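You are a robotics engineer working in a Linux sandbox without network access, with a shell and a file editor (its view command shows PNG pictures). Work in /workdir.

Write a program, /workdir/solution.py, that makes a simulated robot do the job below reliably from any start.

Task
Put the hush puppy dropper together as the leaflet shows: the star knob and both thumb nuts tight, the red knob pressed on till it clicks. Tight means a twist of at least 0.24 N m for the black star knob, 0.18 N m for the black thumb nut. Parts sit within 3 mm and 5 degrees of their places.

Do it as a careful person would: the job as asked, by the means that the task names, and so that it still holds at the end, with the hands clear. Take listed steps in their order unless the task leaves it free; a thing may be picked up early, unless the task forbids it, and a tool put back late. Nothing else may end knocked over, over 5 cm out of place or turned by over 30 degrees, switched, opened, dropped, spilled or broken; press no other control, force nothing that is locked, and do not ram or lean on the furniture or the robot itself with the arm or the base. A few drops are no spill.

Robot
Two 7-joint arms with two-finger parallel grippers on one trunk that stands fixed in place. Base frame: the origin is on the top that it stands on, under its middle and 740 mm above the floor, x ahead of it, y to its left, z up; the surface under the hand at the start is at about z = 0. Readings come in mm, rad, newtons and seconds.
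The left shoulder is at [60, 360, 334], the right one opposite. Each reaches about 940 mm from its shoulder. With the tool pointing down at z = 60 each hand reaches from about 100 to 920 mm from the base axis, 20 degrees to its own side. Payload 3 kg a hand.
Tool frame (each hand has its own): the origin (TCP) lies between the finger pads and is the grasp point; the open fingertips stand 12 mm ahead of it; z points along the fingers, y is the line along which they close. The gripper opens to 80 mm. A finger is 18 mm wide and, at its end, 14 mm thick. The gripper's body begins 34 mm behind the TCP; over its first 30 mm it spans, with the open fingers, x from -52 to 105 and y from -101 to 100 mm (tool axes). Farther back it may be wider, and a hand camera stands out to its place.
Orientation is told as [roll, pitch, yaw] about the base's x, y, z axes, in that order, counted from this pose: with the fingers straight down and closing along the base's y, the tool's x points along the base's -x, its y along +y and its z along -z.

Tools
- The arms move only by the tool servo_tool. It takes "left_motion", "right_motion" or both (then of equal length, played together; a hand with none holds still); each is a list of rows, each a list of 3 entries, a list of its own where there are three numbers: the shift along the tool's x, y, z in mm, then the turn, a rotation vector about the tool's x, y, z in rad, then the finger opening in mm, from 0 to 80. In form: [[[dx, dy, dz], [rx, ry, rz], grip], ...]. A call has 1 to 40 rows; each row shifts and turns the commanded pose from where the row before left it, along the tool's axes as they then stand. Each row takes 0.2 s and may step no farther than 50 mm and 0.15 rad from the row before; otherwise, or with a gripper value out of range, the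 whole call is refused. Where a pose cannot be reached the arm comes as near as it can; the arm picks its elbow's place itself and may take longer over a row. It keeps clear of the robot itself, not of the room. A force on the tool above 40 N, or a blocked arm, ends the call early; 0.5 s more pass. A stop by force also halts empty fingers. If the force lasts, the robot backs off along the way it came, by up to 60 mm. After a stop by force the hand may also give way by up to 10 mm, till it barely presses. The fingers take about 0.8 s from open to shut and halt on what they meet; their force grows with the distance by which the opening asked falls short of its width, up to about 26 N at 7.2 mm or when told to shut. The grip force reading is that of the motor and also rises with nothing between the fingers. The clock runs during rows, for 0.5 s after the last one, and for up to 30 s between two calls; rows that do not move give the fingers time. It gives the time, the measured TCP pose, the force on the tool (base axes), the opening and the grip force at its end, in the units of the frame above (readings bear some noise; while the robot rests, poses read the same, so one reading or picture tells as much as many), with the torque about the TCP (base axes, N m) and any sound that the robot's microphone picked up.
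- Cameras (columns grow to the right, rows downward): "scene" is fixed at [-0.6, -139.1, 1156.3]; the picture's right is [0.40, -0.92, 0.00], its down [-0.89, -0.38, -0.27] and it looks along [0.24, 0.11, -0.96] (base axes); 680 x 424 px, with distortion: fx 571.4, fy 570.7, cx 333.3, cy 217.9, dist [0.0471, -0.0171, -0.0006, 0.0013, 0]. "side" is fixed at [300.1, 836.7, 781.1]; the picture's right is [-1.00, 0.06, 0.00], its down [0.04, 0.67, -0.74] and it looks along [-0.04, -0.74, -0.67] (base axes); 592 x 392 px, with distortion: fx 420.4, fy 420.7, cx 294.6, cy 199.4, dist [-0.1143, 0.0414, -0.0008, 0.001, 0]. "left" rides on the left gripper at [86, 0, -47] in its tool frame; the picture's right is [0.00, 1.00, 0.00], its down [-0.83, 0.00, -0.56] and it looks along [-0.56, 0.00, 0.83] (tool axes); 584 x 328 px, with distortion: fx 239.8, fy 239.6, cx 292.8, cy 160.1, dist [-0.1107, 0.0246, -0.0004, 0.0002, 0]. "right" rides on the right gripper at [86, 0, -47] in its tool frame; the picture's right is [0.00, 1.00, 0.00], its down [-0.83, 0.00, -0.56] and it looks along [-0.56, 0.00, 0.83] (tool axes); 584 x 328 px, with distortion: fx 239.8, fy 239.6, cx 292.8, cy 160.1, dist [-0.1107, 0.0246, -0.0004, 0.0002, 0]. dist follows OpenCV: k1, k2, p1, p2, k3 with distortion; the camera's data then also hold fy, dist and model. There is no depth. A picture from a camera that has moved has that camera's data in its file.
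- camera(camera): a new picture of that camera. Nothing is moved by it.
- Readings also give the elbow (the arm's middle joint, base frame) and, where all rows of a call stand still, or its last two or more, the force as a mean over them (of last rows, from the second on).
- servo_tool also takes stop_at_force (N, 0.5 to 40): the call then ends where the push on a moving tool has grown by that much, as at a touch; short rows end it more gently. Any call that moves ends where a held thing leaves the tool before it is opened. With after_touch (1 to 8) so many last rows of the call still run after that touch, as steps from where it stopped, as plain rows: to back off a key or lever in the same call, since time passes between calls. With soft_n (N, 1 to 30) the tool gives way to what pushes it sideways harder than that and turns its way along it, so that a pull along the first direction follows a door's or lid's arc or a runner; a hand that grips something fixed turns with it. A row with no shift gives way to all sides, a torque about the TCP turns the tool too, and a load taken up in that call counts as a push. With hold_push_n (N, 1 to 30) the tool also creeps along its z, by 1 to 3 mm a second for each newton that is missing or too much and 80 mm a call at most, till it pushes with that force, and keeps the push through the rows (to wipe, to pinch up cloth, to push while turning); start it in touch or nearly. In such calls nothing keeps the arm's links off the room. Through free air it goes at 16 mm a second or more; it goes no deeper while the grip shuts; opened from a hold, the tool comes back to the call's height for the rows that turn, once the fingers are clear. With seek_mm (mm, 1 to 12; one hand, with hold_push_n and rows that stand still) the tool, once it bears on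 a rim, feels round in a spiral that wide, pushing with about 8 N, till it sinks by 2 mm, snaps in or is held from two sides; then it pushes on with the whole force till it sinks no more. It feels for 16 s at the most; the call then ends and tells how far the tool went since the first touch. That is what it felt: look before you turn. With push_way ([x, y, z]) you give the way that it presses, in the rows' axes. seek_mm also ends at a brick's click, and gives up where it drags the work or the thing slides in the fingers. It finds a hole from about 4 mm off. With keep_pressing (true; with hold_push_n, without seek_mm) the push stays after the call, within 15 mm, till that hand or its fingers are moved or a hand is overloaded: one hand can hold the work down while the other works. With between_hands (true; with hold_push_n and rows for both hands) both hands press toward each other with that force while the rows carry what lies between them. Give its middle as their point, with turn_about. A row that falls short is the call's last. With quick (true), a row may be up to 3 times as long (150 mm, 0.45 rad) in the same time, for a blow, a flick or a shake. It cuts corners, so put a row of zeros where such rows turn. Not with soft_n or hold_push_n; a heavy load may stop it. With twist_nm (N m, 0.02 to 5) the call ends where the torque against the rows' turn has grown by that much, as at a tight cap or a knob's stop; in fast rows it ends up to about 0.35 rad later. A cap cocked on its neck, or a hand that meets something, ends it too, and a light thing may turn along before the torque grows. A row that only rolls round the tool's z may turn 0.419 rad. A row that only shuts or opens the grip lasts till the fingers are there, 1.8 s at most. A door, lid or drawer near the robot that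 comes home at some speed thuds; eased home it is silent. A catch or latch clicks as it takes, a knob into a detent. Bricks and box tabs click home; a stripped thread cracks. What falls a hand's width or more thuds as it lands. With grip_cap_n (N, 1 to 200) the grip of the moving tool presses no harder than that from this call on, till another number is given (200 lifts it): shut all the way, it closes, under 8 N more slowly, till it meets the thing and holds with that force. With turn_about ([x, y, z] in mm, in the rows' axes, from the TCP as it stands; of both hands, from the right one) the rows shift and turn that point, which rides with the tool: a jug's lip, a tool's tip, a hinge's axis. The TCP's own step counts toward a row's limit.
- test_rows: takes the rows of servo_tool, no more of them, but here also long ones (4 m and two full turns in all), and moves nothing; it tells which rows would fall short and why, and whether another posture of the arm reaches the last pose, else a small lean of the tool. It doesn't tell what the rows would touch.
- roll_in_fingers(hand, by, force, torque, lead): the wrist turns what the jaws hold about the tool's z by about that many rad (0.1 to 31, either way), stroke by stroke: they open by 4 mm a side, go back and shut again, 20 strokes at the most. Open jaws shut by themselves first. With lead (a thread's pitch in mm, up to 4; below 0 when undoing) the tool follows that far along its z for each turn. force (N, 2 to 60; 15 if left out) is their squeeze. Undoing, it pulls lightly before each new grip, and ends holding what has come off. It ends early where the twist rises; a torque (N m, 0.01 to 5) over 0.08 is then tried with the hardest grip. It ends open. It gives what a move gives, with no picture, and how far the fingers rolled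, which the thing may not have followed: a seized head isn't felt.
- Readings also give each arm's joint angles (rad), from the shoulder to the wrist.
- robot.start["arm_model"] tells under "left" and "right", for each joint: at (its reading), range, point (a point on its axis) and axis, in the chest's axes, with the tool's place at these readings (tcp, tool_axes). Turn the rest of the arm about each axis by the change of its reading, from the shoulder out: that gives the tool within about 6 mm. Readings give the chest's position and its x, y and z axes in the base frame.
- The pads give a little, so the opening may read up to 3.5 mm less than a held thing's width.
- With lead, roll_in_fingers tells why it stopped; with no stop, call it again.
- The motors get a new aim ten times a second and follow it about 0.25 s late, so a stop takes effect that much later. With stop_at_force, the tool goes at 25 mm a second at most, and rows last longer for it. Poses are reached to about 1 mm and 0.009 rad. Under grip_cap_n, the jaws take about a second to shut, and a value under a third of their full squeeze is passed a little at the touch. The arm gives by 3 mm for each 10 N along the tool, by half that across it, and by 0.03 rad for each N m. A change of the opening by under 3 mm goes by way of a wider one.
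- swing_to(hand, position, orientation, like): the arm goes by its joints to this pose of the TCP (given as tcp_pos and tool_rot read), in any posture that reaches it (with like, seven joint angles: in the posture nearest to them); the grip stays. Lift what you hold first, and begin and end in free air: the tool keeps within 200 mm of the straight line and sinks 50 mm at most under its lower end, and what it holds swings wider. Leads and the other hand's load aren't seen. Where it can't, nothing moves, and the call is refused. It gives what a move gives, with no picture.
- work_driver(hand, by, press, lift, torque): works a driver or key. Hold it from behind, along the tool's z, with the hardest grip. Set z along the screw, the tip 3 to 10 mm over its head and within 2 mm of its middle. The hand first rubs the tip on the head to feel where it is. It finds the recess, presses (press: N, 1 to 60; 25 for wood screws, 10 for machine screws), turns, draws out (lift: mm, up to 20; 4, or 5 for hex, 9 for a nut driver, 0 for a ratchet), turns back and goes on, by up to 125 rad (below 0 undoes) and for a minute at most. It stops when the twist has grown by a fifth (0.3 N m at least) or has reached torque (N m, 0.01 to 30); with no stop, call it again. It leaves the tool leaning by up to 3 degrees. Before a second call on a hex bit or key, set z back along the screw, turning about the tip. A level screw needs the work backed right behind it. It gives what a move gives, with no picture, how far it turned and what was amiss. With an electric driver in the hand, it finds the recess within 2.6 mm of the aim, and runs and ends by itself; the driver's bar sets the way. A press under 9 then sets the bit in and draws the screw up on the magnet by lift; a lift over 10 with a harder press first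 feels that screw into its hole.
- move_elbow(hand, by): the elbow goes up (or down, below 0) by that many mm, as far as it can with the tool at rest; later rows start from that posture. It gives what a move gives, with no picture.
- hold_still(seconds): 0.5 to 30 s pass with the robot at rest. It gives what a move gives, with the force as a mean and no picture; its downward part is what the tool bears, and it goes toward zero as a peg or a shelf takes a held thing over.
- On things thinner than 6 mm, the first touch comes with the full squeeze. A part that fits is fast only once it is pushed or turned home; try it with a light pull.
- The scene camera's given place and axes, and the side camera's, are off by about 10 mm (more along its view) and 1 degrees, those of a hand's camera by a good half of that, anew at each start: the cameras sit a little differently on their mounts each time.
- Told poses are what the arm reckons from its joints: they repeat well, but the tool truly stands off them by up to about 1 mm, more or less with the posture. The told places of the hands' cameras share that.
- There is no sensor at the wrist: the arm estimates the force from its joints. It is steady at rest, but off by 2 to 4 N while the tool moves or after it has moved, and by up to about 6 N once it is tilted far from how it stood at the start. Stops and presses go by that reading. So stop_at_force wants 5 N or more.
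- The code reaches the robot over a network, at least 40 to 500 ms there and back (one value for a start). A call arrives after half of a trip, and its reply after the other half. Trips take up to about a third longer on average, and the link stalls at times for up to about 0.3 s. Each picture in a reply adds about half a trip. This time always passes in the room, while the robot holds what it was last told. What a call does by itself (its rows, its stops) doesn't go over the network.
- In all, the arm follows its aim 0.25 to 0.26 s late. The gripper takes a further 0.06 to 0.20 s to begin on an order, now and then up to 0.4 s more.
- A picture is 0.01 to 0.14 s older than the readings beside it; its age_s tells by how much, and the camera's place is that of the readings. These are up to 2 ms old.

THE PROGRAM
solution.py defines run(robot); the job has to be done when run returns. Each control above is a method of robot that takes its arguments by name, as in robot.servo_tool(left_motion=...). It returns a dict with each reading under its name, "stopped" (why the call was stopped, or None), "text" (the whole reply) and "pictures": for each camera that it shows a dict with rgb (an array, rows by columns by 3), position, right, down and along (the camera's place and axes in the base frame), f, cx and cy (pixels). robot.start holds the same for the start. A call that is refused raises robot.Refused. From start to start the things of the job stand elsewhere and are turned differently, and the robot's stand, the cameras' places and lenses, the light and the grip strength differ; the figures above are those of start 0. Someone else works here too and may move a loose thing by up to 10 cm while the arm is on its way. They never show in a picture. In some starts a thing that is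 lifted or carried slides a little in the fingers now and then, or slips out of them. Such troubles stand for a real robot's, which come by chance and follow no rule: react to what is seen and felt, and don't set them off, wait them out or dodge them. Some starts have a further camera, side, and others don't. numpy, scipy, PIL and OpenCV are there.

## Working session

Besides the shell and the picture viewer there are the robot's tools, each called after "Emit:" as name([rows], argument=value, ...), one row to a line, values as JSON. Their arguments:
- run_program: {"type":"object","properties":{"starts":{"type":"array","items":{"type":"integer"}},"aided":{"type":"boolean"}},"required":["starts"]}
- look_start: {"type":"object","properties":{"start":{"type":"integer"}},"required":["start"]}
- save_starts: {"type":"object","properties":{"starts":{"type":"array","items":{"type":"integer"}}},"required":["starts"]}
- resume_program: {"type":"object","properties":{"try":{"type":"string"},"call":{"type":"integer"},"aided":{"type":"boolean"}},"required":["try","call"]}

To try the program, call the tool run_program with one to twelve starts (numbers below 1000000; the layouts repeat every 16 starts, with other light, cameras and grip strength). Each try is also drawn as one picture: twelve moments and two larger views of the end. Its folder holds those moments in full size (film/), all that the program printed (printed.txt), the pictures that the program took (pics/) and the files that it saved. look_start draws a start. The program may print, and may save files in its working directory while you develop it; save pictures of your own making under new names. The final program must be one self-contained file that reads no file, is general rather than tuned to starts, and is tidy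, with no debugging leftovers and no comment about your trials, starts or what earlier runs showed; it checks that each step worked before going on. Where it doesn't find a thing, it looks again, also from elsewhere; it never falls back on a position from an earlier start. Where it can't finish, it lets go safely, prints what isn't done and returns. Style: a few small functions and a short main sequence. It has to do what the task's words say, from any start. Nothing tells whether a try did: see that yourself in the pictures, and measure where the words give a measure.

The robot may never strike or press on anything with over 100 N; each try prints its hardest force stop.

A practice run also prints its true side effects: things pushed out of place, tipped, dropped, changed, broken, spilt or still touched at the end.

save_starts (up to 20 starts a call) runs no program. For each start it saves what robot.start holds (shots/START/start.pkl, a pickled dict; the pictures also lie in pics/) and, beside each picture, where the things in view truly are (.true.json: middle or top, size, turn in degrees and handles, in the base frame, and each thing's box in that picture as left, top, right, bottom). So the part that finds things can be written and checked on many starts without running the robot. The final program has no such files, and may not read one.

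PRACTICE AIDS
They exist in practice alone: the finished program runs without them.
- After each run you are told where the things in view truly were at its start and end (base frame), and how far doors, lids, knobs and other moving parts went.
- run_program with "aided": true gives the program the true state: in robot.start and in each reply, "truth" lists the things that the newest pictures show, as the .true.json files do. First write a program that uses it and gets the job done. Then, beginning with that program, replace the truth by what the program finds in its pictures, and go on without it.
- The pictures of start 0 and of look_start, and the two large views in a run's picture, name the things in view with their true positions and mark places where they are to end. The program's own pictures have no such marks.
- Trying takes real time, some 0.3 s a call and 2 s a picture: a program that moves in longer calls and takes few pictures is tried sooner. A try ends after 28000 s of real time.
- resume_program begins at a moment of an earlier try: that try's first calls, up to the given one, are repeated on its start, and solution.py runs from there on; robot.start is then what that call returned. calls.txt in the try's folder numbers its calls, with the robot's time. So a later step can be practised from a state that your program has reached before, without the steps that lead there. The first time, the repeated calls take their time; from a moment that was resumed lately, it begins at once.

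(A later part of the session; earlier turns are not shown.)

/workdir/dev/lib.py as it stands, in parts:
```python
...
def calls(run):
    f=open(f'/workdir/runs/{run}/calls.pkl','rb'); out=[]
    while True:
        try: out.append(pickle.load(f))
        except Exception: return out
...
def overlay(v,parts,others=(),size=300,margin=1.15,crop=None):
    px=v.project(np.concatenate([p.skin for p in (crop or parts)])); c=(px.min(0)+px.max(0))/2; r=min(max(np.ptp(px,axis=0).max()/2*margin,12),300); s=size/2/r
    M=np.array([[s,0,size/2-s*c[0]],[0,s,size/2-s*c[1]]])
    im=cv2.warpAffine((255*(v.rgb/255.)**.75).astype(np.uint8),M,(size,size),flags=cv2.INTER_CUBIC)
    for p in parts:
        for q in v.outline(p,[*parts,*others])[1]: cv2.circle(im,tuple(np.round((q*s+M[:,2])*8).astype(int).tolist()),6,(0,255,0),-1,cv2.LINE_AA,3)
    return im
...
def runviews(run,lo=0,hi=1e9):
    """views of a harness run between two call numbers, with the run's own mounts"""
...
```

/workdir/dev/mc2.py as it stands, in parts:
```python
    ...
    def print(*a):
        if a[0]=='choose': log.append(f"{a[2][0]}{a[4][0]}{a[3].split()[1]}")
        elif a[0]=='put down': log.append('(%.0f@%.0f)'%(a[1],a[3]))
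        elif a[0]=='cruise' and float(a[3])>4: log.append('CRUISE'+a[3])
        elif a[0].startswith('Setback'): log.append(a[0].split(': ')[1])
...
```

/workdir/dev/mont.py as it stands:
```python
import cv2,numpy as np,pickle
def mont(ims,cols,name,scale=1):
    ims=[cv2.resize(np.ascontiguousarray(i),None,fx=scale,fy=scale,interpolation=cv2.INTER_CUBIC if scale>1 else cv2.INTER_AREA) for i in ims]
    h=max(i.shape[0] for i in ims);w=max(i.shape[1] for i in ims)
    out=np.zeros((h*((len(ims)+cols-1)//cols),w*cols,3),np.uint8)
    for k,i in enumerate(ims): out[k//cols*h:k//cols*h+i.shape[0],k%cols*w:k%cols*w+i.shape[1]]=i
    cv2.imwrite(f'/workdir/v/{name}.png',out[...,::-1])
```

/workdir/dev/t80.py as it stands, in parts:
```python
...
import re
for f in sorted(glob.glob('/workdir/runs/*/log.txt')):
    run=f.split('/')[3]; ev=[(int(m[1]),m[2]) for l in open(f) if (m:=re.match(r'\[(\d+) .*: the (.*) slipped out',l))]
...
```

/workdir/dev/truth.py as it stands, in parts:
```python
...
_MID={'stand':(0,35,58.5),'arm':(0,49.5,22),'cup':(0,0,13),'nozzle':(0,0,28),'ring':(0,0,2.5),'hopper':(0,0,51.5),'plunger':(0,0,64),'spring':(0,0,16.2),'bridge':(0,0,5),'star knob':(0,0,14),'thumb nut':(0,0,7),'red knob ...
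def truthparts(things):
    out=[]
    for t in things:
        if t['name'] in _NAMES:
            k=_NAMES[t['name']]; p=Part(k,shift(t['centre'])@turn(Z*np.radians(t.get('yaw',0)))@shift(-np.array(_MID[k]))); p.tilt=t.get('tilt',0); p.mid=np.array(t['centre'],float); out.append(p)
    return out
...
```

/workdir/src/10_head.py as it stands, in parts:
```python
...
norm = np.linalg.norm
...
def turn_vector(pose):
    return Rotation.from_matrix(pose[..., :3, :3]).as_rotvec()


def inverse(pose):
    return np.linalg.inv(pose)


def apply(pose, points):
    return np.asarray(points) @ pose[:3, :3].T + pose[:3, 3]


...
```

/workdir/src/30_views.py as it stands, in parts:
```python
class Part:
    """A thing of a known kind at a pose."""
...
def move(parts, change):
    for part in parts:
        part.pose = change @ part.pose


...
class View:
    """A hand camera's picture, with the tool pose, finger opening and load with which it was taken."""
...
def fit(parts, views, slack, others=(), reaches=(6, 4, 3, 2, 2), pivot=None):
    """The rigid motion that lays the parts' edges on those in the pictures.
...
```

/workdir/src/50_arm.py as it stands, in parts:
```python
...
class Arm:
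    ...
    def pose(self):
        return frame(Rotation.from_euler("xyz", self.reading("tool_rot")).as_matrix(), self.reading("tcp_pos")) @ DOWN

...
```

```bash
cd /workdir && grep "Q offset" runs/027_*/log.txt runs/026_*/log.txt runs/025_*/log.txt | sed 's/runs\///; s/\/log.txt//' | cut -c1-140
```

```text
027_start58:[1194 1956] Q offset -2.5 | arm -2.0 nozzle -2.4 hopper -2.4 yaw -2.0 bridge -3.4
027_start58:[1212 1982] Q offset -0.4 | arm -1.0 nozzle 0.6 hopper 0.6 yaw -1.0 bridge -0.4
027_start63:[1120 1595] Q offset -1.4 | arm -0.0 nozzle -1.7 hopper -0.7 yaw -0.0 bridge -0.7
027_start63:[1138 1617] Q offset -1.4 | arm -0.0 nozzle -1.7 hopper -0.6 yaw 1.0 bridge -0.7
027_start65:[1124 1736] Q offset -2.1 | arm 0.0 nozzle 1.0 hopper 0.0 yaw 1.0 bridge -1.0
027_start65:[1142 1762] Q offset 0.3 | arm 1.0 nozzle 3.0 hopper 2.0 yaw 1.0 bridge 1.0
027_start66:[1065 1491] Q offset -1.9 | arm -1.0 nozzle -1.4 hopper -2.4 yaw 0.0 bridge -2.4
027_start66:[1083 1513] Q offset -0.5 | arm 0.0 nozzle -0.4 hopper -0.4 yaw 0.0 bridge -1.4
027_start68:[1868 2881] Q offset 0.1 | arm -1.0 nozzle -0.6 hopper -1.6 yaw -2.0 bridge -1.6
027_start71:[1077 1656] Q offset 0.7 | arm 1.0 nozzle 1.6 hopper 1.6 yaw 1.0 bridge 1.6
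027_start72:[1334 2083] Q offset 1.0 | arm 2.0 nozzle 3.4 hopper 2.4 yaw 1.0 bridge 1.4
027_start76:[1317 2082] Q offset 0.6 | arm -0.0 nozzle 0.6 hopper 0.6 yaw -0.0 bridge -0.6
027_start78:[1111 1503] Q offset -3.6 | arm -1.0 nozzle -2.5 hopper -3.5 yaw -1.0 bridge -4.5
027_start78:[1129 1524] Q offset -2.4 | arm -1.0 nozzle -2.5 hopper -2.5 yaw 0.0 bridge -3.3
027_start78:[1147 1545] Q offset -2.4 | arm -1.0 nozzle -2.5 hopper -2.5 yaw 0.0 bridge -3.3
027_start80:[1259 1774] Q offset -2.1 | arm -1.0 nozzle -2.4 hopper -2.4 yaw -1.0 bridge -2.4
027_start80:[1277 1795] Q offset 0.8 | arm -0.0 nozzle -0.4 hopper -0.4 yaw -0.0 bridge -0.4
026_start53:[1296 1994] Q offset -0.4 | arm -1.0 nozzle -1.4 hopper -1.4 yaw -2.0 bridge -1.4
026_start54:[1095 1928] Q offset 0.1 | arm 1.0 nozzle 0.9 hopper 0.8 yaw -1.0 bridge -0.2
026_start57:[1262 1826] Q offset -1.6 | arm -1.0 nozzle -1.4 hopper -2.4 yaw 0.0 bridge -2.4
026_start57:[1280 1848] Q offset -0.3 | arm -1.0 nozzle -1.4 hopper -0.4 yaw 0.0 bridge -1.4
026_start61:[1312 2309] Q offset -1.9 | arm 0.0 nozzle -1.8 hopper -1.8 yaw 0.0 bridge -1.8
026_start61:[1330 2336] Q offset -0.6 | arm 0.0 nozzle -0.8 hopper -0.8 yaw 1.0 bridge -0.8
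026_start63:[1212 1767] Q offset 0.6 | arm -0.0 nozzle -0.7 hopper 0.3 yaw -0.0 bridge 1.3
026_start67:[1076 1552] Q offset -0.8 | arm 0.0 nozzle 0.0 hopper 0.0 yaw 1.0 bridge 0.0
026_start68:[1593 2448] Q offset 0.3 | arm 1.0 nozzle 1.0 hopper 0.0 yaw 1.0 bridge 0.0
025_start32:[1133 1722] Q offset -1.3 | arm -0.0 nozzle -0.4 hopper -0.4 yaw -1.0 bridge -0.4
025_start39:[1167 2065] Q offset 0.6 | arm -0.0 nozzle 0.6 hopper -0.3 yaw -1.0 bridge -0.3
025_start44:[1212 1768] Q offset 1.6 | arm -0.0 nozzle 0.8 hopper 0.6 yaw -1.0 bridge -0.4
025_start44:[1230 1790] Q offset 0.3 | arm -0.0 nozzle -0.1 hopper -0.4 yaw -1.0 bridge -1.3
025_start46:[1130 1585] Q offset -0.9 | arm 0.0 nozzle -0.4 hopper -0.4 yaw 1.0 bridge -1.4
025_start47:[1261 1824] Q offset -0.6 | arm 1.0 nozzle 1.4 hopper 0.4 yaw -0.0 bridge 0.4
025_start49:[1086 1524] Q offset -2.9 | arm -1.0 nozzle -1.0 hopper -1.0 yaw -1.0 bridge -2.0
025_start49:[1104 1547] Q offset -2.2 | arm -1.0 nozzle 0.0 hopper -1.0 yaw 1.0 bridge -1.0
025_start49:[1122 1568] Q offset -2.2 | arm 0.0 nozzle 0.0 hopper -1.0 yaw 1.0 bridge -1.0
025_start50:[1224 1919] Q offset -1.3 | arm 0.0 nozzle 0.2 hopper -0.8 yaw 0.0 bridge -0.8
025_start50:[1242 1942] Q offset -0.7 | arm 0.0 nozzle 0.2 hopper 0.2 yaw 1.0 bridge -0.8
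025_start56:[1177 1595] Q offset -0.3 | arm -1.0 nozzle 0.8 hopper -0.2 yaw -0.0 bridge -1.2
```

View /workdir/runs/027_start78/film.png

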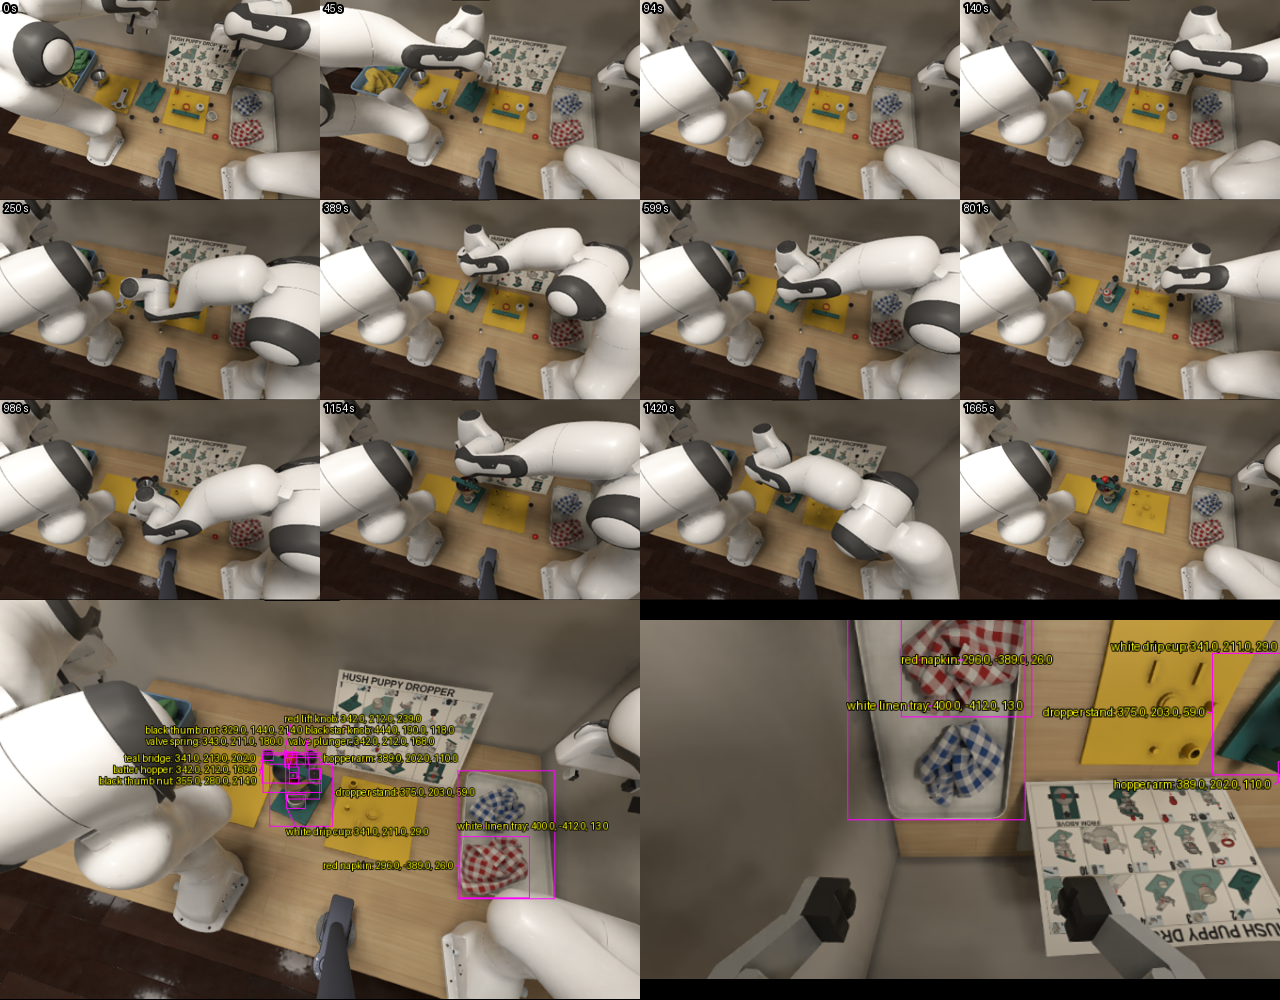

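```bash
cd /workdir && ls shots/0 shots/0/pics; python3 - <<'EOF'
import json,glob
for f in glob.glob('/workdir/shots/0/**/*scene*.true.json',recursive=True):
    d=json.load(open(f)); T=d if isinstance(d,list) else d.get('things',d)
    for t in (T if isinstance(T,list) else [T])[:6]: print(str(t)[:400])
EOF
```

```text
shots/0:
pics
start.pkl

shots/0/pics:
000_left.json
000_left.png
000_left.true.json
000_right.json
000_right.png
000_right.true.json
000_scene.json
000_scene.png
000_scene.true.json
000_side.json
000_side.png
000_side.true.json
{'name': 'dropper stand', 'centre': [303.0, 36.0, 59.0], 'size': [130.0, 190.0, 117.0], 'yaw': -86.0, 'tilt': 0, 'foot_top_z': [0.0, 117.0], 'box': [266, 147, 355, 249]}
{'name': 'white drip cup', 'centre': [392.0, -374.0, 13.0], 'size': [57.0, 57.0, 26.0], 'yaw': 107.0, 'tilt': 0, 'foot_top_z': [0.0, 26.0], 'box': [494, 221, 525, 250]}
{'name': 'hopper arm', 'centre': [162.0, 221.0, 30.0], 'size': [100.0, 150.0, 44.0], 'yaw': 103.0, 'tilt': 0, 'foot_top_z': [8.0, 52.0], 'box': [183, 186, 232, 257]}
{'name': 'white nozzle', 'centre': [158.0, 84.0, 28.0], 'size': [46.0, 46.0, 56.0], 'yaw': -17.0, 'tilt': 0, 'foot_top_z': [0.0, 56.0], 'box': [248, 235, 271, 258]}
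{'name': 'red sealing ring', 'centre': [310.0, -180.0, 19.0], 'size': [47.0, 47.0, 5.0], 'yaw': -90.0, 'tilt': 0, 'foot_top_z': [16.0, 21.0], 'box': [396, 222, 419, 245]}
{'name': 'batter hopper', 'centre': [314.0, 395.0, 60.0], 'size': [164.0, 104.0, 103.0], 'yaw': -160.0, 'tilt': 0, 'foot_top_z': [8.0, 111.0], 'box': [127, 76, 182, 153]}
```

```bash
cd /workdir && export OMP_NUM_THREADS=1 OPENBLAS_NUM_THREADS=1 && cat dev/lib.py | head -70; cat dev/t62.py
```

```text
import glob,pickle,sys,json,time,os
sys.path.insert(0,'/workdir/dev')
for _f in sorted(glob.glob('/workdir/src/*.py')): exec(compile(open(_f).read(),_f,'exec'))
from mont import mont
np.set_printoptions(precision=2,suppress=True,linewidth=200)
exec(open('/workdir/dev/truth.py').read())
def toolpose(st,h): return frame(Rotation.from_euler('xyz',st[h+'_tool_rot']).as_matrix(),st[h+'_tcp_pos'])@DOWN
def campose(p): return frame(Rotation.from_matrix(np.column_stack([p['right'],p['down'],p['along']])).as_matrix(),p['position'])
def calls(run):
    f=open(f'/workdir/runs/{run}/calls.pkl','rb'); out=[]
    while True:
        try: out.append(pickle.load(f))
        except Exception: return out
def rawviews(run,cam=False,most=999):
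    C=calls(run); fs=[f for f in sorted(glob.glob(f'/workdir/runs/{run}/pics/*.png'),key=lambda f:int(f.split('/')[-1].split('_')[0])) if '/000_' not in f]
    fs=fs[-sum(n=='camera' for n,k,r in C):]
    V=[]
    for i,(n,k,r) in enumerate(C):
        if isinstance(r,dict) and 'left_tcp_pos' in r: st=r
        if n=='camera' and len(V)<most:
            h=k['camera']; p=dict(r['pictures'][h]); f=fs.pop(0); assert h in f; p['rgb']=cv2.imread(f)[...,::-1].copy()
            v=View(p,campose(p)@inverse(MOUNT) if cam else toolpose(st,h),st[h+'_gripper_width'],MOUNT); v.side=h; v.call=i; V.append(v)
    return V
@cache
def casts(run):
    if os.environ.get('NOCAST'): return dict(left=0,right=0)
    out={}
    for h in ('left','right'):
        fs=[f for f in sorted(glob.glob(f'/workdir/runs/{run}/pics/*_{h}.png'),key=lambda f:int(f.split('/')[-1].split('_')[0])) if '/000_' not in f][:7]
        out[h]=colour_cast([View(dict(rgb=cv2.imread(f)[...,::-1],f=1,cx=0,cy=0),np.eye(4),None,MOUNT) for f in fs]) if fs else 0
    return out
def loadviews(run,cam=False,n=14):
    V=rawviews(run,cam); fn=f'/workdir/runs/{run}/mount{int(cam)}.pkl'
    if os.path.exists(fn): M=pickle.load(open(fn,'rb'))
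    else:
        M={h:calibrate([v for v in V[:15] if v.side==h][:n]) for h in {v.side for v in V}}
        pickle.dump(M,open(fn,'wb'))
    out=[]
    for v in V:
        w=View(v.picture,v.tool,v.opening,M[v.side],casts(run)[v.side]); w.side=v.side; w.call=v.call; out.append(w)
    return out
def overlay(v,parts,others=(),size=300,margin=1.15,crop=None):
    px=v.project(np.concatenate([p.skin for p in (crop or parts)])); c=(px.min(0)+px.max(0))/2; r=min(max(np.ptp(px,axis=0).max()/2*margin,12),300); s=size/2/r
    M=np.array([[s,0,size/2-s*c[0]],[0,s,size/2-s*c[1]]])
    im=cv2.warpAffine((255*(v.rgb/255.)**.75).astype(np.uint8),M,(size,size),flags=cv2.INTER_CUBIC)
    for p in parts:
        for q in v.outline(p,[*parts,*others])[1]: cv2.circle(im,tuple(np.round((q*s+M[:,2])*8).astype(int).tolist()),6,(0,255,0),-1,cv2.LINE_AA,3)
    return im
def shottruth(start):
    T={}
    for f in glob.glob(f'/workdir/shots/*/pics/*.true.json'):
        if int(f.split('/')[3])%16==start%16:
            for t in json.load(open(f))['things']:
                if 'centre' in t and not any(n==t['name'] and norm(np.subtract(c,t['centre']))<12 for n,c in T): T[t['name'],tuple(t['centre'])]=t
    return list(T.values())
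def desc(P):
    return f"{P[:3,3].round(1)} lean {np.degrees(lean(P)):.1f} yaw {np.degrees(np.arctan2(P[1,0],P[0,0])):.1f}"
def keeps(run):
    f=open(f'/workdir/runs/{run}/keep.pkl','rb'); out=[]
    while True:
        try: out.append(pickle.load(f))
        except Exception: return out
def runviews(run,lo=0,hi=1e9):
    """views of a harness run between two call numbers, with the run's own mounts"""
    C=calls(run); M={k[2]:k[3] for k in keeps(run) if k[1]=='mount'}
    fs=[f for f in sorted(glob.glob(f'/workdir/runs/{run}/pics/*.png'),key=lambda f:int(f.split('/')[-1].split('_')[0])) if '/000_' not in f]
    fs=fs[-sum(n=='camera' for n,k,r in C):]; V=[]
    for i,(n,k,r) in enumerate(C):
        if 'left_tcp_pos' in r: st=r
        if n=='camera':
exec(open('/workdir/dev/lib.py').read())
import re
for run in sys.argv[1:]:
    C=calls(run); marks=[int(m) for m in re.findall(r'\[(\d+) \d+\] ===== ',open(f'/workdir/runs/{run}/log.txt').read())]+[len(C)-1]
    last={}; out=[]
    for i,(n,k,r) in enumerate(C):
        for t in r.get('truth',[]) or []:
            if 'centre' in t: last[t['name']]=t
        if i in marks[2:]:
            s,a=last['dropper stand'],last['hopper arm']; S=truthparts([s])[0].pose
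            m=apply(inverse(S),a['centre']); nz=apply(inverse(S),last['white nozzle']['centre'])
            out.append('%+.0f/%+.1f%s'%((a['yaw']-s['yaw']+180)%360-180,m[0],'/%+.1f'%nz[0] if norm(nz[:2])<15 else ''))
    print(run,*out)
```

```bash
cd /workdir && export OMP_NUM_THREADS=1 OPENBLAS_NUM_THREADS=1 && cat > dev/t90.py <<'EOF'
# final offsets from the stand's axis (rounded truth): t90.py RUNS
exec(open('/workdir/dev/lib.py').read())
rows=[]
K=['cup','nozzle','ring','hopper','plunger','spring','bridge','red knob','nutA','nutB']
print(*K)
for run in sys.argv[1:]:
    if 'assembled' not in open(f'/workdir/runs/{run}/log.txt').read(): continue
    last={}
    for n,k,r in calls(run):
        T=[t for t in r.get('truth',[]) or [] if 'centre' in t]
        for name in {t['name'] for t in T}:
            L=[t for t in T if t['name']==name]
            if len(L)>=len(last.get(name,[])): last[name]=L
    P=truthparts(sum(last.values(),[])); D={p.kind:p for p in P}; S=D['stand'].pose.copy()
    S[:2,3]+=(D['star knob'].mid-apply(S,(0,105,0)))[:2]/2; S=inverse(S)
    nuts=sorted([apply(S,p.mid)[:2] for p in P if p.kind=='thumb nut'],key=lambda a:a[0])
    o=np.array([apply(S,D[k].mid)[:2] for k in K[:8]]+[nuts[0]+(70,0),nuts[1]-(70,0)]); rows.append(o)
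    print(run[:3],run[9:],' '.join('%+.1f,%+.1f'%tuple(a) for a in o),'max %.1f'%norm(o,axis=1).max(),K[norm(o,axis=1).argmax()],'tilt',max(p.tilt if p.tilt<90 else 180-p.tilt for p in P))
rows=np.array(rows); print('mean  ',' '.join('%+.1f,%+.1f'%tuple(a) for a in rows.mean(0))); print('std   ',' '.join('%+.1f,%+.1f'%tuple(a) for a in rows.std(0)))
EOF
python3 dev/t90.py $(cd runs; ls -d 02[567]_start*)
```

```text
cup nozzle ring hopper plunger spring bridge red knob nutA nutB
025 32 +0.6,-0.2 -0.3,+0.9 +0.7,+0.8 -0.4,-0.1 -0.3,+0.9 -0.3,+0.9 -0.4,-0.1 -0.3,+0.9 +0.5,+0.7 -1.3,-1.0 max 1.6 nutB tilt 0
025 39 -0.3,-0.3 +0.6,+0.1 +1.9,-0.5 -0.3,-0.3 +0.6,+0.1 +1.0,-0.9 -0.3,-0.3 +0.6,+0.1 +0.6,+1.0 -1.3,-1.6 max 2.1 nutB tilt 0
025 44 -0.6,-0.9 +0.2,+0.3 -0.0,+1.2 -0.0,+1.2 +0.2,+0.3 -0.0,+1.2 -1.0,+1.0 -0.0,+1.2 +1.1,+1.7 -0.9,-0.3 max 2.1 nutA tilt 0
025 46 -0.2,+0.2 -0.2,+0.2 -0.4,+1.2 -0.2,+0.2 -0.2,+0.2 -0.4,+1.2 -1.2,-0.0 -0.2,+0.2 +0.6,-0.0 -1.1,+1.4 max 1.8 nutB tilt 0
025 47 +1.2,+0.5 +1.2,+0.5 +1.2,+0.5 +0.2,+0.6 +1.2,+0.5 +1.0,-1.5 +0.2,+0.6 +1.2,+0.5 +1.9,+0.7 -0.4,+0.3 max 2.0 nutA tilt 0
025 49 +0.0,+1.0 +0.0,+0.0 -1.0,-1.0 -1.0,+1.0 -1.0,+0.0 +0.0,+1.0 -1.0,+1.0 -1.0,+0.0 -0.0,+0.0 -2.0,+2.0 max 2.8 nutB tilt 0
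025 50 +1.5,-0.5 +0.4,+0.5 +0.4,+1.5 +0.4,+0.5 +0.5,-0.5 +1.4,+1.5 -0.6,+0.4 +0.5,-0.5 +1.4,-0.9 -0.5,+0.9 max 2.1 spring tilt 0
025 56 -0.4,-0.0 +0.6,-0.1 +1.6,-0.1 -0.4,-0.0 -0.4,-0.0 -0.4,-0.0 -1.4,+0.0 -0.4,-0.0 +0.5,+0.4 -1.4,-0.4 max 1.6 ring tilt 0
026 53 +0.7,+0.0 -1.3,+1.0 -0.3,+1.0 -1.3,+1.0 -0.3,+1.0 -2.3,+1.9 -0.3,+1.0 -0.3,+1.0 +0.7,+1.8 -2.3,+0.2 max 3.0 spring tilt 0
026 54 -0.2,-0.2 +0.8,-0.1 -0.4,+0.8 +0.6,+0.9 -0.4,+0.8 +0.6,+0.9 -0.4,+0.8 -0.4,+0.8 +1.9,+1.4 -0.6,+0.5 max 2.3 nutA tilt 0
026 57 -0.3,-0.0 -1.3,+1.0 -1.3,-0.0 -0.3,-0.0 -1.3,-0.0 -1.3,+1.0 -1.3,+1.0 -1.3,-0.0 +0.7,+0.8 -1.3,+0.2 max 1.6 nozzle tilt 0
026 61 -0.6,-0.1 -0.6,-0.1 -1.6,-0.1 -0.6,-0.1 -0.6,-0.1 -1.6,-0.1 -1.6,-0.1 -0.6,-0.1 +0.4,-0.5 -1.5,+0.3 max 1.6 nutB tilt 0
026 67 +0.0,+0.0 +0.0,+0.0 -1.0,+0.0 +0.0,+0.0 +0.0,+0.0 +1.0,+0.0 +0.0,+0.0 +0.0,+0.0 +1.0,+0.0 -1.0,+1.0 max 1.4 nutB tilt 0
026 68 -0.5,+0.0 +1.5,+1.0 +0.5,+0.0 +0.5,+1.0 +0.5,+1.0 +0.5,+0.0 -0.5,+1.0 +0.5,+1.0 +1.5,+0.0 -0.5,+2.0 max 2.1 nutB tilt 0
027 58 -0.8,-0.0 +0.2,+1.0 -0.8,-0.0 +0.2,-0.0 -0.8,-0.0 -0.8,-1.0 -0.8,+1.0 -0.8,-0.0 +1.2,+0.8 -0.8,-0.8 max 1.4 nutA tilt 0
027 63 -0.3,+0.6 -1.3,-0.2 -1.3,-0.2 -0.3,+0.6 -0.4,-0.3 -1.5,-1.2 -0.4,-0.3 -0.4,-0.3 +1.2,-1.2 -0.8,+1.4 max 1.9 spring tilt 0
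027 65 +0.0,+0.0 +2.0,+1.0 +2.0,+0.0 +1.0,+1.0 +1.0,+1.0 +2.0,+1.0 +1.0,+2.0 +1.0,+1.0 +2.0,+0.0 +0.0,+2.0 max 2.2 nozzle tilt 0
027 66 -1.3,-1.0 -0.3,-0.0 -1.3,+1.0 -0.3,-0.0 -0.3,-0.0 -0.3,-0.0 -1.3,-0.0 -0.3,-0.0 +0.7,-0.2 -1.3,+1.2 max 1.8 nutB tilt 0
027 68 -0.2,-1.0 -1.2,+0.0 -2.2,+1.0 -2.2,+0.0 -2.2,+0.0 -2.2,+0.0 -2.2,+0.0 -2.2,+0.0 -1.2,+2.2 -3.2,-2.2 max 3.9 nutB tilt 0
027 71 +0.9,-0.3 +2.2,-0.8 +2.6,-1.8 +2.2,-0.8 +1.8,+0.1 +2.6,-1.8 +2.2,-0.8 +1.8,+0.1 +3.1,-0.7 +0.9,-0.0 max 3.2 nutA tilt 0
027 72 +1.8,-0.0 +3.8,-0.1 +3.8,-0.1 +2.8,-0.1 +2.8,-0.1 +2.8,-1.1 +1.8,-0.0 +2.8,-0.1 +3.7,-1.9 +1.8,+1.7 max 4.2 nutA tilt 0
027 76 +0.2,+0.3 +1.2,+0.5 +1.2,+0.5 +0.9,+1.5 +1.2,+0.5 +0.2,+0.3 -0.0,+1.2 +0.9,+1.5 +2.3,+1.0 -0.2,+0.9 max 2.5 nutA tilt 0
027 78 -1.2,-0.0 -2.3,+0.8 -3.3,+0.6 -2.3,+0.8 -2.3,+0.8 -1.5,+2.0 -3.1,-0.4 -2.3,+0.8 -1.6,+0.6 -3.1,+1.0 max 3.4 ring tilt 0
027 80 -0.4,-0.1 -0.4,-0.1 -0.4,-0.1 -0.4,-0.1 -0.4,-0.1 -0.5,-1.1 -0.4,-0.1 -0.4,-0.1 +0.4,-0.3 -1.1,+1.0 max 1.5 nutB tilt 0
mean   -0.0,-0.1 +0.2,+0.3 +0.0,+0.2 -0.0,+0.4 -0.0,+0.2 -0.0,+0.2 -0.5,+0.4 -0.1,+0.3 +1.0,+0.3 -1.0,+0.5
std    +0.8,+0.5 +1.3,+0.5 +1.6,+0.7 +1.1,+0.6 +1.1,+0.4 +1.4,+1.1 +1.1,+0.7 +1.1,+0.5 +1.1,+1.0 +1.1,+1.1
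```

```bash
cd /workdir && export OMP_NUM_THREADS=1 OPENBLAS_NUM_THREADS=1 && cat dev/t48.py | head -30; sed -n 70,100p dev/lib.py; for s in 72 71 68 78; do dev/L 027_start$s 11 99 170 | grep -v cruise | head -7; done
```

```text
NOMAIN=1
exec(open('/workdir/dev/plan.py').read())
def fromck(run,i):
    ck=pickle.load(open(f'/workdir/runs/{run}/ck{i}.pkl','rb')); r=R(); r.start={**calls(run)[0][2],**ck['readings']}; w=Workshop(r)
    for k,v in ck['room'].items(): setattr(w.room,k,[Part(*p) for p in v] if isinstance(v,list) else v)
    for a,m in zip(w.arms,ck['mounts']): a.mount=m
    if 'leaflet' not in ck['room']: rechart(w,run,lambda:runviews(run,0,130)[:15],fromck(run,0) if i else w)
    w.step=STEPS[i]; return w
def spare(w,arm,tools):
    joints=arm.postures(tools)[0]; spheres,robot=arm.spheres(joints),w.planner.rest_of_robot(arm)
    s=(cdist(spheres.reshape(-1,3),robot[:,:3])-robot[:,3]).min(1).reshape(len(joints),-1)-SPHERE_RADII
    return s.min(1),s.argmin(1)
if __name__=='__main__':
    w=fromck('021_start27',9); print([(p.kind,p.centre.round()) for p in w.room.loose+w.room.fixtures])
    part=next(p for p in w.room.loose if p.kind=='thumb nut'); hold=usual_hold('thumb nut'); G,c=hold.grasps
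    for arm in w.arms:
        tools=part.pose@spins(part.kind)@G[:,None]; E=w.planner.effort(arm,hold,tools,part); S=w.planner.seating(arm,hold,G,w.seat(STEPS[9],5),part)[0]
        for g in range(len(G)):
            ok=np.flatnonzero(E[g]<BLOCKED)
            if len(ok) and abs(norm(G[g,:3,3]-9*Z)-11)<.1:
                s,i=spare(w,arm,tools[g,ok]); print(arm.side,'tilt %.0f'%np.degrees(np.arctan2(G[g,2,0],-G[g,2,2])),'seat %.1f'%S[g],*['%d:%.1f/%.0f'%(o,E[g,o],x) for o,x in zip(ok,s)])
        if n=='camera':
            f=fs.pop(0); h=k['camera']
            if lo<=i<=hi:
                p=dict(r['pictures'][h]); p['rgb']=cv2.imread(f)[...,::-1].copy(); v=View(p,toolpose(st,h),st[h+'_gripper_width'],M[h],casts(run)[h]); v.side=h; v.call=i; v.truth=truthparts(r.get('truth',[])); V.append(v)
    return V
def closeups(run,lo,hi,at,n=2,r=90,size=300):
    V=[v for v in runviews(run,lo,hi) if v.sees(np.array([at],float))[0]]; V=sorted(V,key=lambda v:norm(v.eye-at))[:n]
    class B: skin=np.array(at)+r*np.vstack([np.eye(3),-np.eye(3)])
    return [overlay(v,[],size=size,crop=[B]) for v in V]
[1313 2047] ===== 11 red knob
[1334 2083] adjust stand 1 [-0.48 0.44 -0.] 0.67 at [215.2 104.7 -0.1] lean 0.0 | err [0.2 0.6 -0.6] tilt 0
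[1334 2083] adjust arm 9 [0.12 0.43 0.] 0.67 at [215.2 105.7 87.8] lean 0.0 | err [-0.3 -0.1 -0.2] tilt 0
[1334 2083] Q offset 1.0 | arm 2.0 nozzle 3.4 hopper 2.4 yaw 1.0 bridge 1.4
[1334 2083] choose red knob left total 2.9 direct fitter right 0.1 tilt 22 world 22 [0. 0. 22.]
[1360 2122] seen red knob 0.69 [0.3 -0.12 0.1] at [121.3 -210. -0.] lean 0.0 | err [-0.7 0. -0.4] tilt 0
[1365 2131] gripped 31.2 38.3 [-0.7 -1.4 1.1]
[1061 1631] ===== 11 red knob
[1077 1656] adjust stand 1 [-0.88 -1.71 -0.] 0.70 at [345.9 186.7 -0.1] lean 0.0 | err [0.4 -1.4 -0.6] tilt 0
[1077 1656] adjust arm 9 [-0.79 -0.23 0.] 0.66 at [346.7 188.7 87.8] lean 0.0 | err [0.8 0.3 -0.2] tilt 0
[1077 1656] Q offset 0.7 | arm 1.0 nozzle 1.6 hopper 1.6 yaw 1.0 bridge 1.6
[1077 1656] choose red knob left total 1.6 direct fitter right 0.0 tilt 15 world 15 [0. 0. 22.]
[1098 1683] seen red knob 0.69 [-0.45 -1. -0.77] at [180.2 -211.4 0.4] lean 0.0 | err [0.2 -0.4 -0.] tilt 0
[1103 1692] gripped 30.8 27.1 [1.1 1.4 -0.4]
[1852 2860] ===== 11 red knob
[1868 2881] adjust stand 1 [0.34 -0.8 -0.] 0.53 at [345.5 201.3 -0.2] lean 0.0 | err [-0.5 0.4 -0.7] tilt 0
[1868 2881] adjust arm 9 [0.33 0.05 -0.] 0.58 at [346.1 202.4 88.] lean 0.0 | err [0.6 0.7 0.] tilt 0
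[1868 2881] Q offset 0.1 | arm -1.0 nozzle -0.6 hopper -1.6 yaw -2.0 bridge -1.6
[1868 2881] choose red knob right total 1.2 direct fitter right 0.0 tilt 15 world 15 [0. 0. 22.]
[1889 2910] seen red knob 0.67 [0.16 -0.29 0.12] at [140.3 78.7 0.4] lean 0.0 | err [0.3 -0.3 -0.] tilt 0
[1894 2917] gripped 30.9 40.2 [0.3 0.1 1.1]
[1095 1483] ===== 11 red knob
[1111 1503] adjust stand 1 [0.28 -1.07 -0.] 0.67 at [340.1 210.3 -0.] lean 0.0 | err [-0.6 0.3 -0.5] tilt 0
[1111 1503] adjust arm 9 [0.25 -0.15 -0.] 0.69 at [341. 212.8 88.] lean 0.0 | err [0.4 0.1 0.] tilt 0
[1111 1503] Q offset -3.6 | arm -1.0 nozzle -2.5 hopper -3.5 yaw -1.0 bridge -4.5
[1129 1524] adjust stand 1 [0.1 0.3 -0.] 0.64 at [340.3 210.7 -0.] lean 0.0 | err [-0.5 0.6 -0.5] tilt 0
[1129 1524] adjust arm 9 [1.15 2.66 -0.] 0.66 at [340.8 212. 88.] lean 0.0 | err [0.4 0.6 0.] tilt 0
[1129 1524] Q offset -2.4 | arm -1.0 nozzle -2.5 hopper -2.5 yaw 0.0 bridge -3.3
```

```bash
cd /workdir && export OMP_NUM_THREADS=1 OPENBLAS_NUM_THREADS=1 && cat > dev/t91.py <<'EOF'
# collect the square_up views with the truth: -> dev/sq.pkl
exec(open('/workdir/dev/lib.py').read())
import re
out=[]
for run in sys.argv[1:]:
    log=open(f'/workdir/runs/{run}/log.txt').read(); Q=[int(m) for m in re.findall(r'\[(\d+) \d+\] Q offset',log)]
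    if not Q: continue
    ck=pickle.load(open(f'/workdir/runs/{run}/ck11.pkl','rb')); C=calls(run)
    for q in Q:
        V=runviews(run,q-11,q)[-3:]; last={}
        for n,k,r in C[:q+1]:
            T=[t for t in r.get('truth',[]) or [] if 'centre' in t]
            for name in {t['name'] for t in T}:
                L=[t for t in T if t['name']==name]
                if len(L)>=len(last.get(name,[])): last[name]=L
        out.append(dict(run=run,q=q,side=V[0].side,views=[(v.picture,v.tool,v.opening,inverse(v.tool)@v.pose,v.cast) for v in V],seated=ck['room']['seated'],truth=sum(last.values(),[])))
pickle.dump(out,open('/workdir/dev/sq.pkl','wb')); print(len(out))
EOF
python3 dev/t91.py $(cd runs; ls -d 02[567]_start*); cat > dev/t92.py <<'EOF'
exec(open('/workdir/dev/lib.py').read())
D=pickle.load(open('/workdir/dev/sq.pkl','rb')); ims=[]; rows=[]
def adj(parts,V,allp,slack,reaches): move(parts,fit(parts,V,slack,[o for o in allp if o not in parts],reaches))
for d in D:
    V=[View(*v) for v in d['views']]; P=[Part(*p) for p in d['seated']]; K={p.kind:p for p in P}; TP=truthparts(d['truth']); T={p.kind:p for p in TP}
    sw=[p for p in P if p.kind not in('stand','cup','star knob')]
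    for parts in ([P[0]],sw): adj(parts,V,P,(5,5,1e-3,1e-4,1e-4,.05),(8,5,3,2))
    off=(inverse(P[0].pose)@K['bridge'].pose)[0,3]
    S=T['stand'].pose.copy(); S[:2,3]+=(T['star knob'].mid-apply(S,(0,105,0)))[:2]/2; Si=inverse(S)
    true=np.mean([apply(Si,T[k].mid)[0] for k in('nozzle','hopper','plunger','bridge')]+[np.mean([apply(Si,p.mid)[0] for p in TP if p.kind=='thumb nut'])])
    if d['run'][-2:] in('72','71','68') and d['run'][:3]=='027': ims+=[overlay(v,P,size=420) for v in V]
    e=[apply(Si,P[0].pose[:3,3])[0],np.degrees(turn_vector(Si@P[0].pose)[2])]
    for k in ('star knob','arm','hopper','bridge'):
        adj([K[k]],V,P,(2,2,1e-3,1e-4,1e-4,.3 if k=='star knob' else .05),(3,2,2)); e.append(apply(Si,apply(K[k].pose,_MID[k]))[0]-apply(Si,T[k].mid)[0])
    cam=apply(Si,V[-1].eye)
    rows.append([off-true,*e]); print(d['run'][:3],d['run'][9:],d['side'][0],'cam y %4.0f'%cam[1],'off %+.1f true %+.1f err %+.1f |'%(off,true,off-true),' '.join('%+.1f'%x for x in e))
print('err stand yaw star arm hopper bridge'); print(np.mean(rows,0),np.std(rows,0)); mont(ims,3,'a')
EOF
python3 dev/t92.py
```

```text
38
025 32 r cam y    2 off -1.3 true -0.4 err -0.9 | +0.1 -0.0 -0.1 +0.2 -0.6 -0.9
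025 39 r cam y   -2 off +0.6 true +0.0 err +0.6 | -0.3 -0.2 -0.1 -0.1 +0.3 +0.1
025 44 r cam y    2 off +1.6 true +0.9 err +0.7 | -1.5 -0.3 -0.5 -0.6 -0.5 -0.3
025 44 r cam y   -0 off -0.0 true -0.2 err +0.1 | -0.5 +0.2 -0.6 -0.8 -0.2 +0.0
025 46 r cam y   -9 off -0.9 true -0.4 err -0.5 | -0.5 -0.0 +0.1 +0.3 -0.2 -0.1
025 47 l cam y   -4 off -0.6 true +0.7 err -1.3 | +0.6 +0.4 -0.4 -0.2 +0.5 -0.1
025 49 r cam y    5 off -2.9 true -1.2 err -1.7 | +0.0 -0.1 -0.2 -0.4 -0.6 -0.3
025 49 r cam y    7 off -2.2 true -0.6 err -1.6 | -0.1 -0.1 -0.3 -0.3 +0.0 -1.0
025 49 r cam y    8 off -2.1 true -0.6 err -1.5 | -0.2 -0.2 -0.3 -0.5 -0.1 -1.0
025 50 r cam y   -7 off -1.3 true -0.2 err -1.2 | +0.2 -0.1 +0.0 +0.1 -0.1 -0.9
025 50 r cam y   -4 off -0.7 true +0.2 err -0.9 | +0.1 +0.1 -0.2 +0.0 -0.5 -0.3
025 56 r cam y    5 off -0.3 true -0.4 err +0.2 | -0.5 -0.6 -0.3 -0.7 +0.1 +0.7
026 53 r cam y    6 off -0.4 true -1.3 err +0.8 | -0.2 -0.4 +0.6 -0.3 +0.4 +1.0
026 54 r cam y    7 off +0.1 true +0.5 err -0.4 | -0.7 -0.0 -0.8 -0.1 -0.6 -0.3
026 57 r cam y   -0 off -1.6 true -1.9 err +0.3 | +0.3 -0.2 +0.2 +0.4 +0.2 +0.7
026 57 r cam y    2 off -0.2 true -0.9 err +0.6 | -0.0 -0.2 -0.0 +0.4 -0.6 +0.2
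026 61 r cam y   -3 off -1.9 true -1.6 err -0.3 | -0.7 -0.1 -0.1 -0.5 -0.3 -1.0
026 61 r cam y    1 off -0.6 true -0.6 err -0.0 | -0.9 -0.2 -0.3 -0.5 -0.3 -0.8
026 63 l cam y    3 off +0.6 true +0.2 err +0.4 | +1.0 +0.5 +0.1 -0.0 +0.9 +0.1
026 67 r cam y    2 off -0.8 true -0.0 err -0.8 | +0.2 +0.1 +0.1 +0.2 -0.1 -0.2
026 68 r cam y   -2 off +0.3 true +0.7 err -0.4 | -0.0 +0.2 -0.3 -0.4 -0.2 +0.1
027 58 r cam y   -3 off -2.5 true -3.0 err +0.5 | -1.0 -0.7 -0.3 +0.6 -0.1 +0.1
027 58 r cam y   -1 off -0.3 true -0.2 err -0.1 | -0.5 -0.6 -0.2 +0.6 -0.2 -0.1
027 63 l cam y    2 off -1.4 true -0.6 err -0.8 | +0.8 +0.4 +0.1 -0.3 +0.7 +0.7
027 63 l cam y   -0 off -1.4 true -0.6 err -0.8 | +1.1 +0.3 +0.3 +0.1 +0.9 +0.9
027 65 r cam y    3 off -2.1 true -0.0 err -2.1 | +1.4 -0.2 +1.0 -2.1 +0.3 +0.4
027 65 r cam y    6 off +0.2 true +2.0 err -1.8 | +1.0 -0.2 +0.7 -0.3 +0.2 +0.4
027 66 r cam y   -3 off -1.9 true -1.9 err +0.0 | -0.5 -0.4 +0.2 -0.1 +0.2 -0.5
027 66 r cam y   -3 off -0.4 true -0.5 err +0.1 | -0.7 -0.5 +0.1 -0.2 -0.5 -0.4
027 68 r cam y   -6 off +0.1 true -1.8 err +1.9 | -1.5 -0.8 -0.5 -0.0 +0.0 +0.4
027 71 l cam y    3 off +0.7 true +2.1 err -1.4 | -0.4 +0.2 +0.3 -0.5 -0.6 -1.2
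027 72 r cam y   -2 off +1.0 true +2.8 err -1.7 | +1.4 +0.7 +0.3 -0.2 +0.3 +0.7
027 76 r cam y   -3 off +0.6 true +0.7 err -0.2 | +0.0 -0.1 +0.6 +0.0 -0.2 -0.1
027 78 r cam y   -4 off -3.6 true -3.4 err -0.2 | -0.3 -0.5 +0.4 +0.3 -0.2 +0.3
027 78 r cam y   -2 off -2.4 true -2.5 err +0.1 | -0.7 -0.6 +0.2 +0.2 -0.3 -0.2
027 78 r cam y    1 off -2.4 true -2.5 err +0.1 | -0.6 -0.6 +0.3 +0.3 -0.2 -0.0
027 80 r cam y    1 off -2.1 true -2.4 err +0.2 | -1.0 -0.2 -1.0 -1.0 -0.6 -0.7
027 80 r cam y    1 off +0.9 true -0.4 err +1.3 | -1.9 -0.4 -1.0 -1.1 -0.5 -0.6
err stand yaw star arm hopper bridge
[-0.34 -0.18 -0.15 -0.04 -0.2  -0.09 -0.11] [0.91 0.76 0.34 0.44 0.5  0.41 0.57]
```

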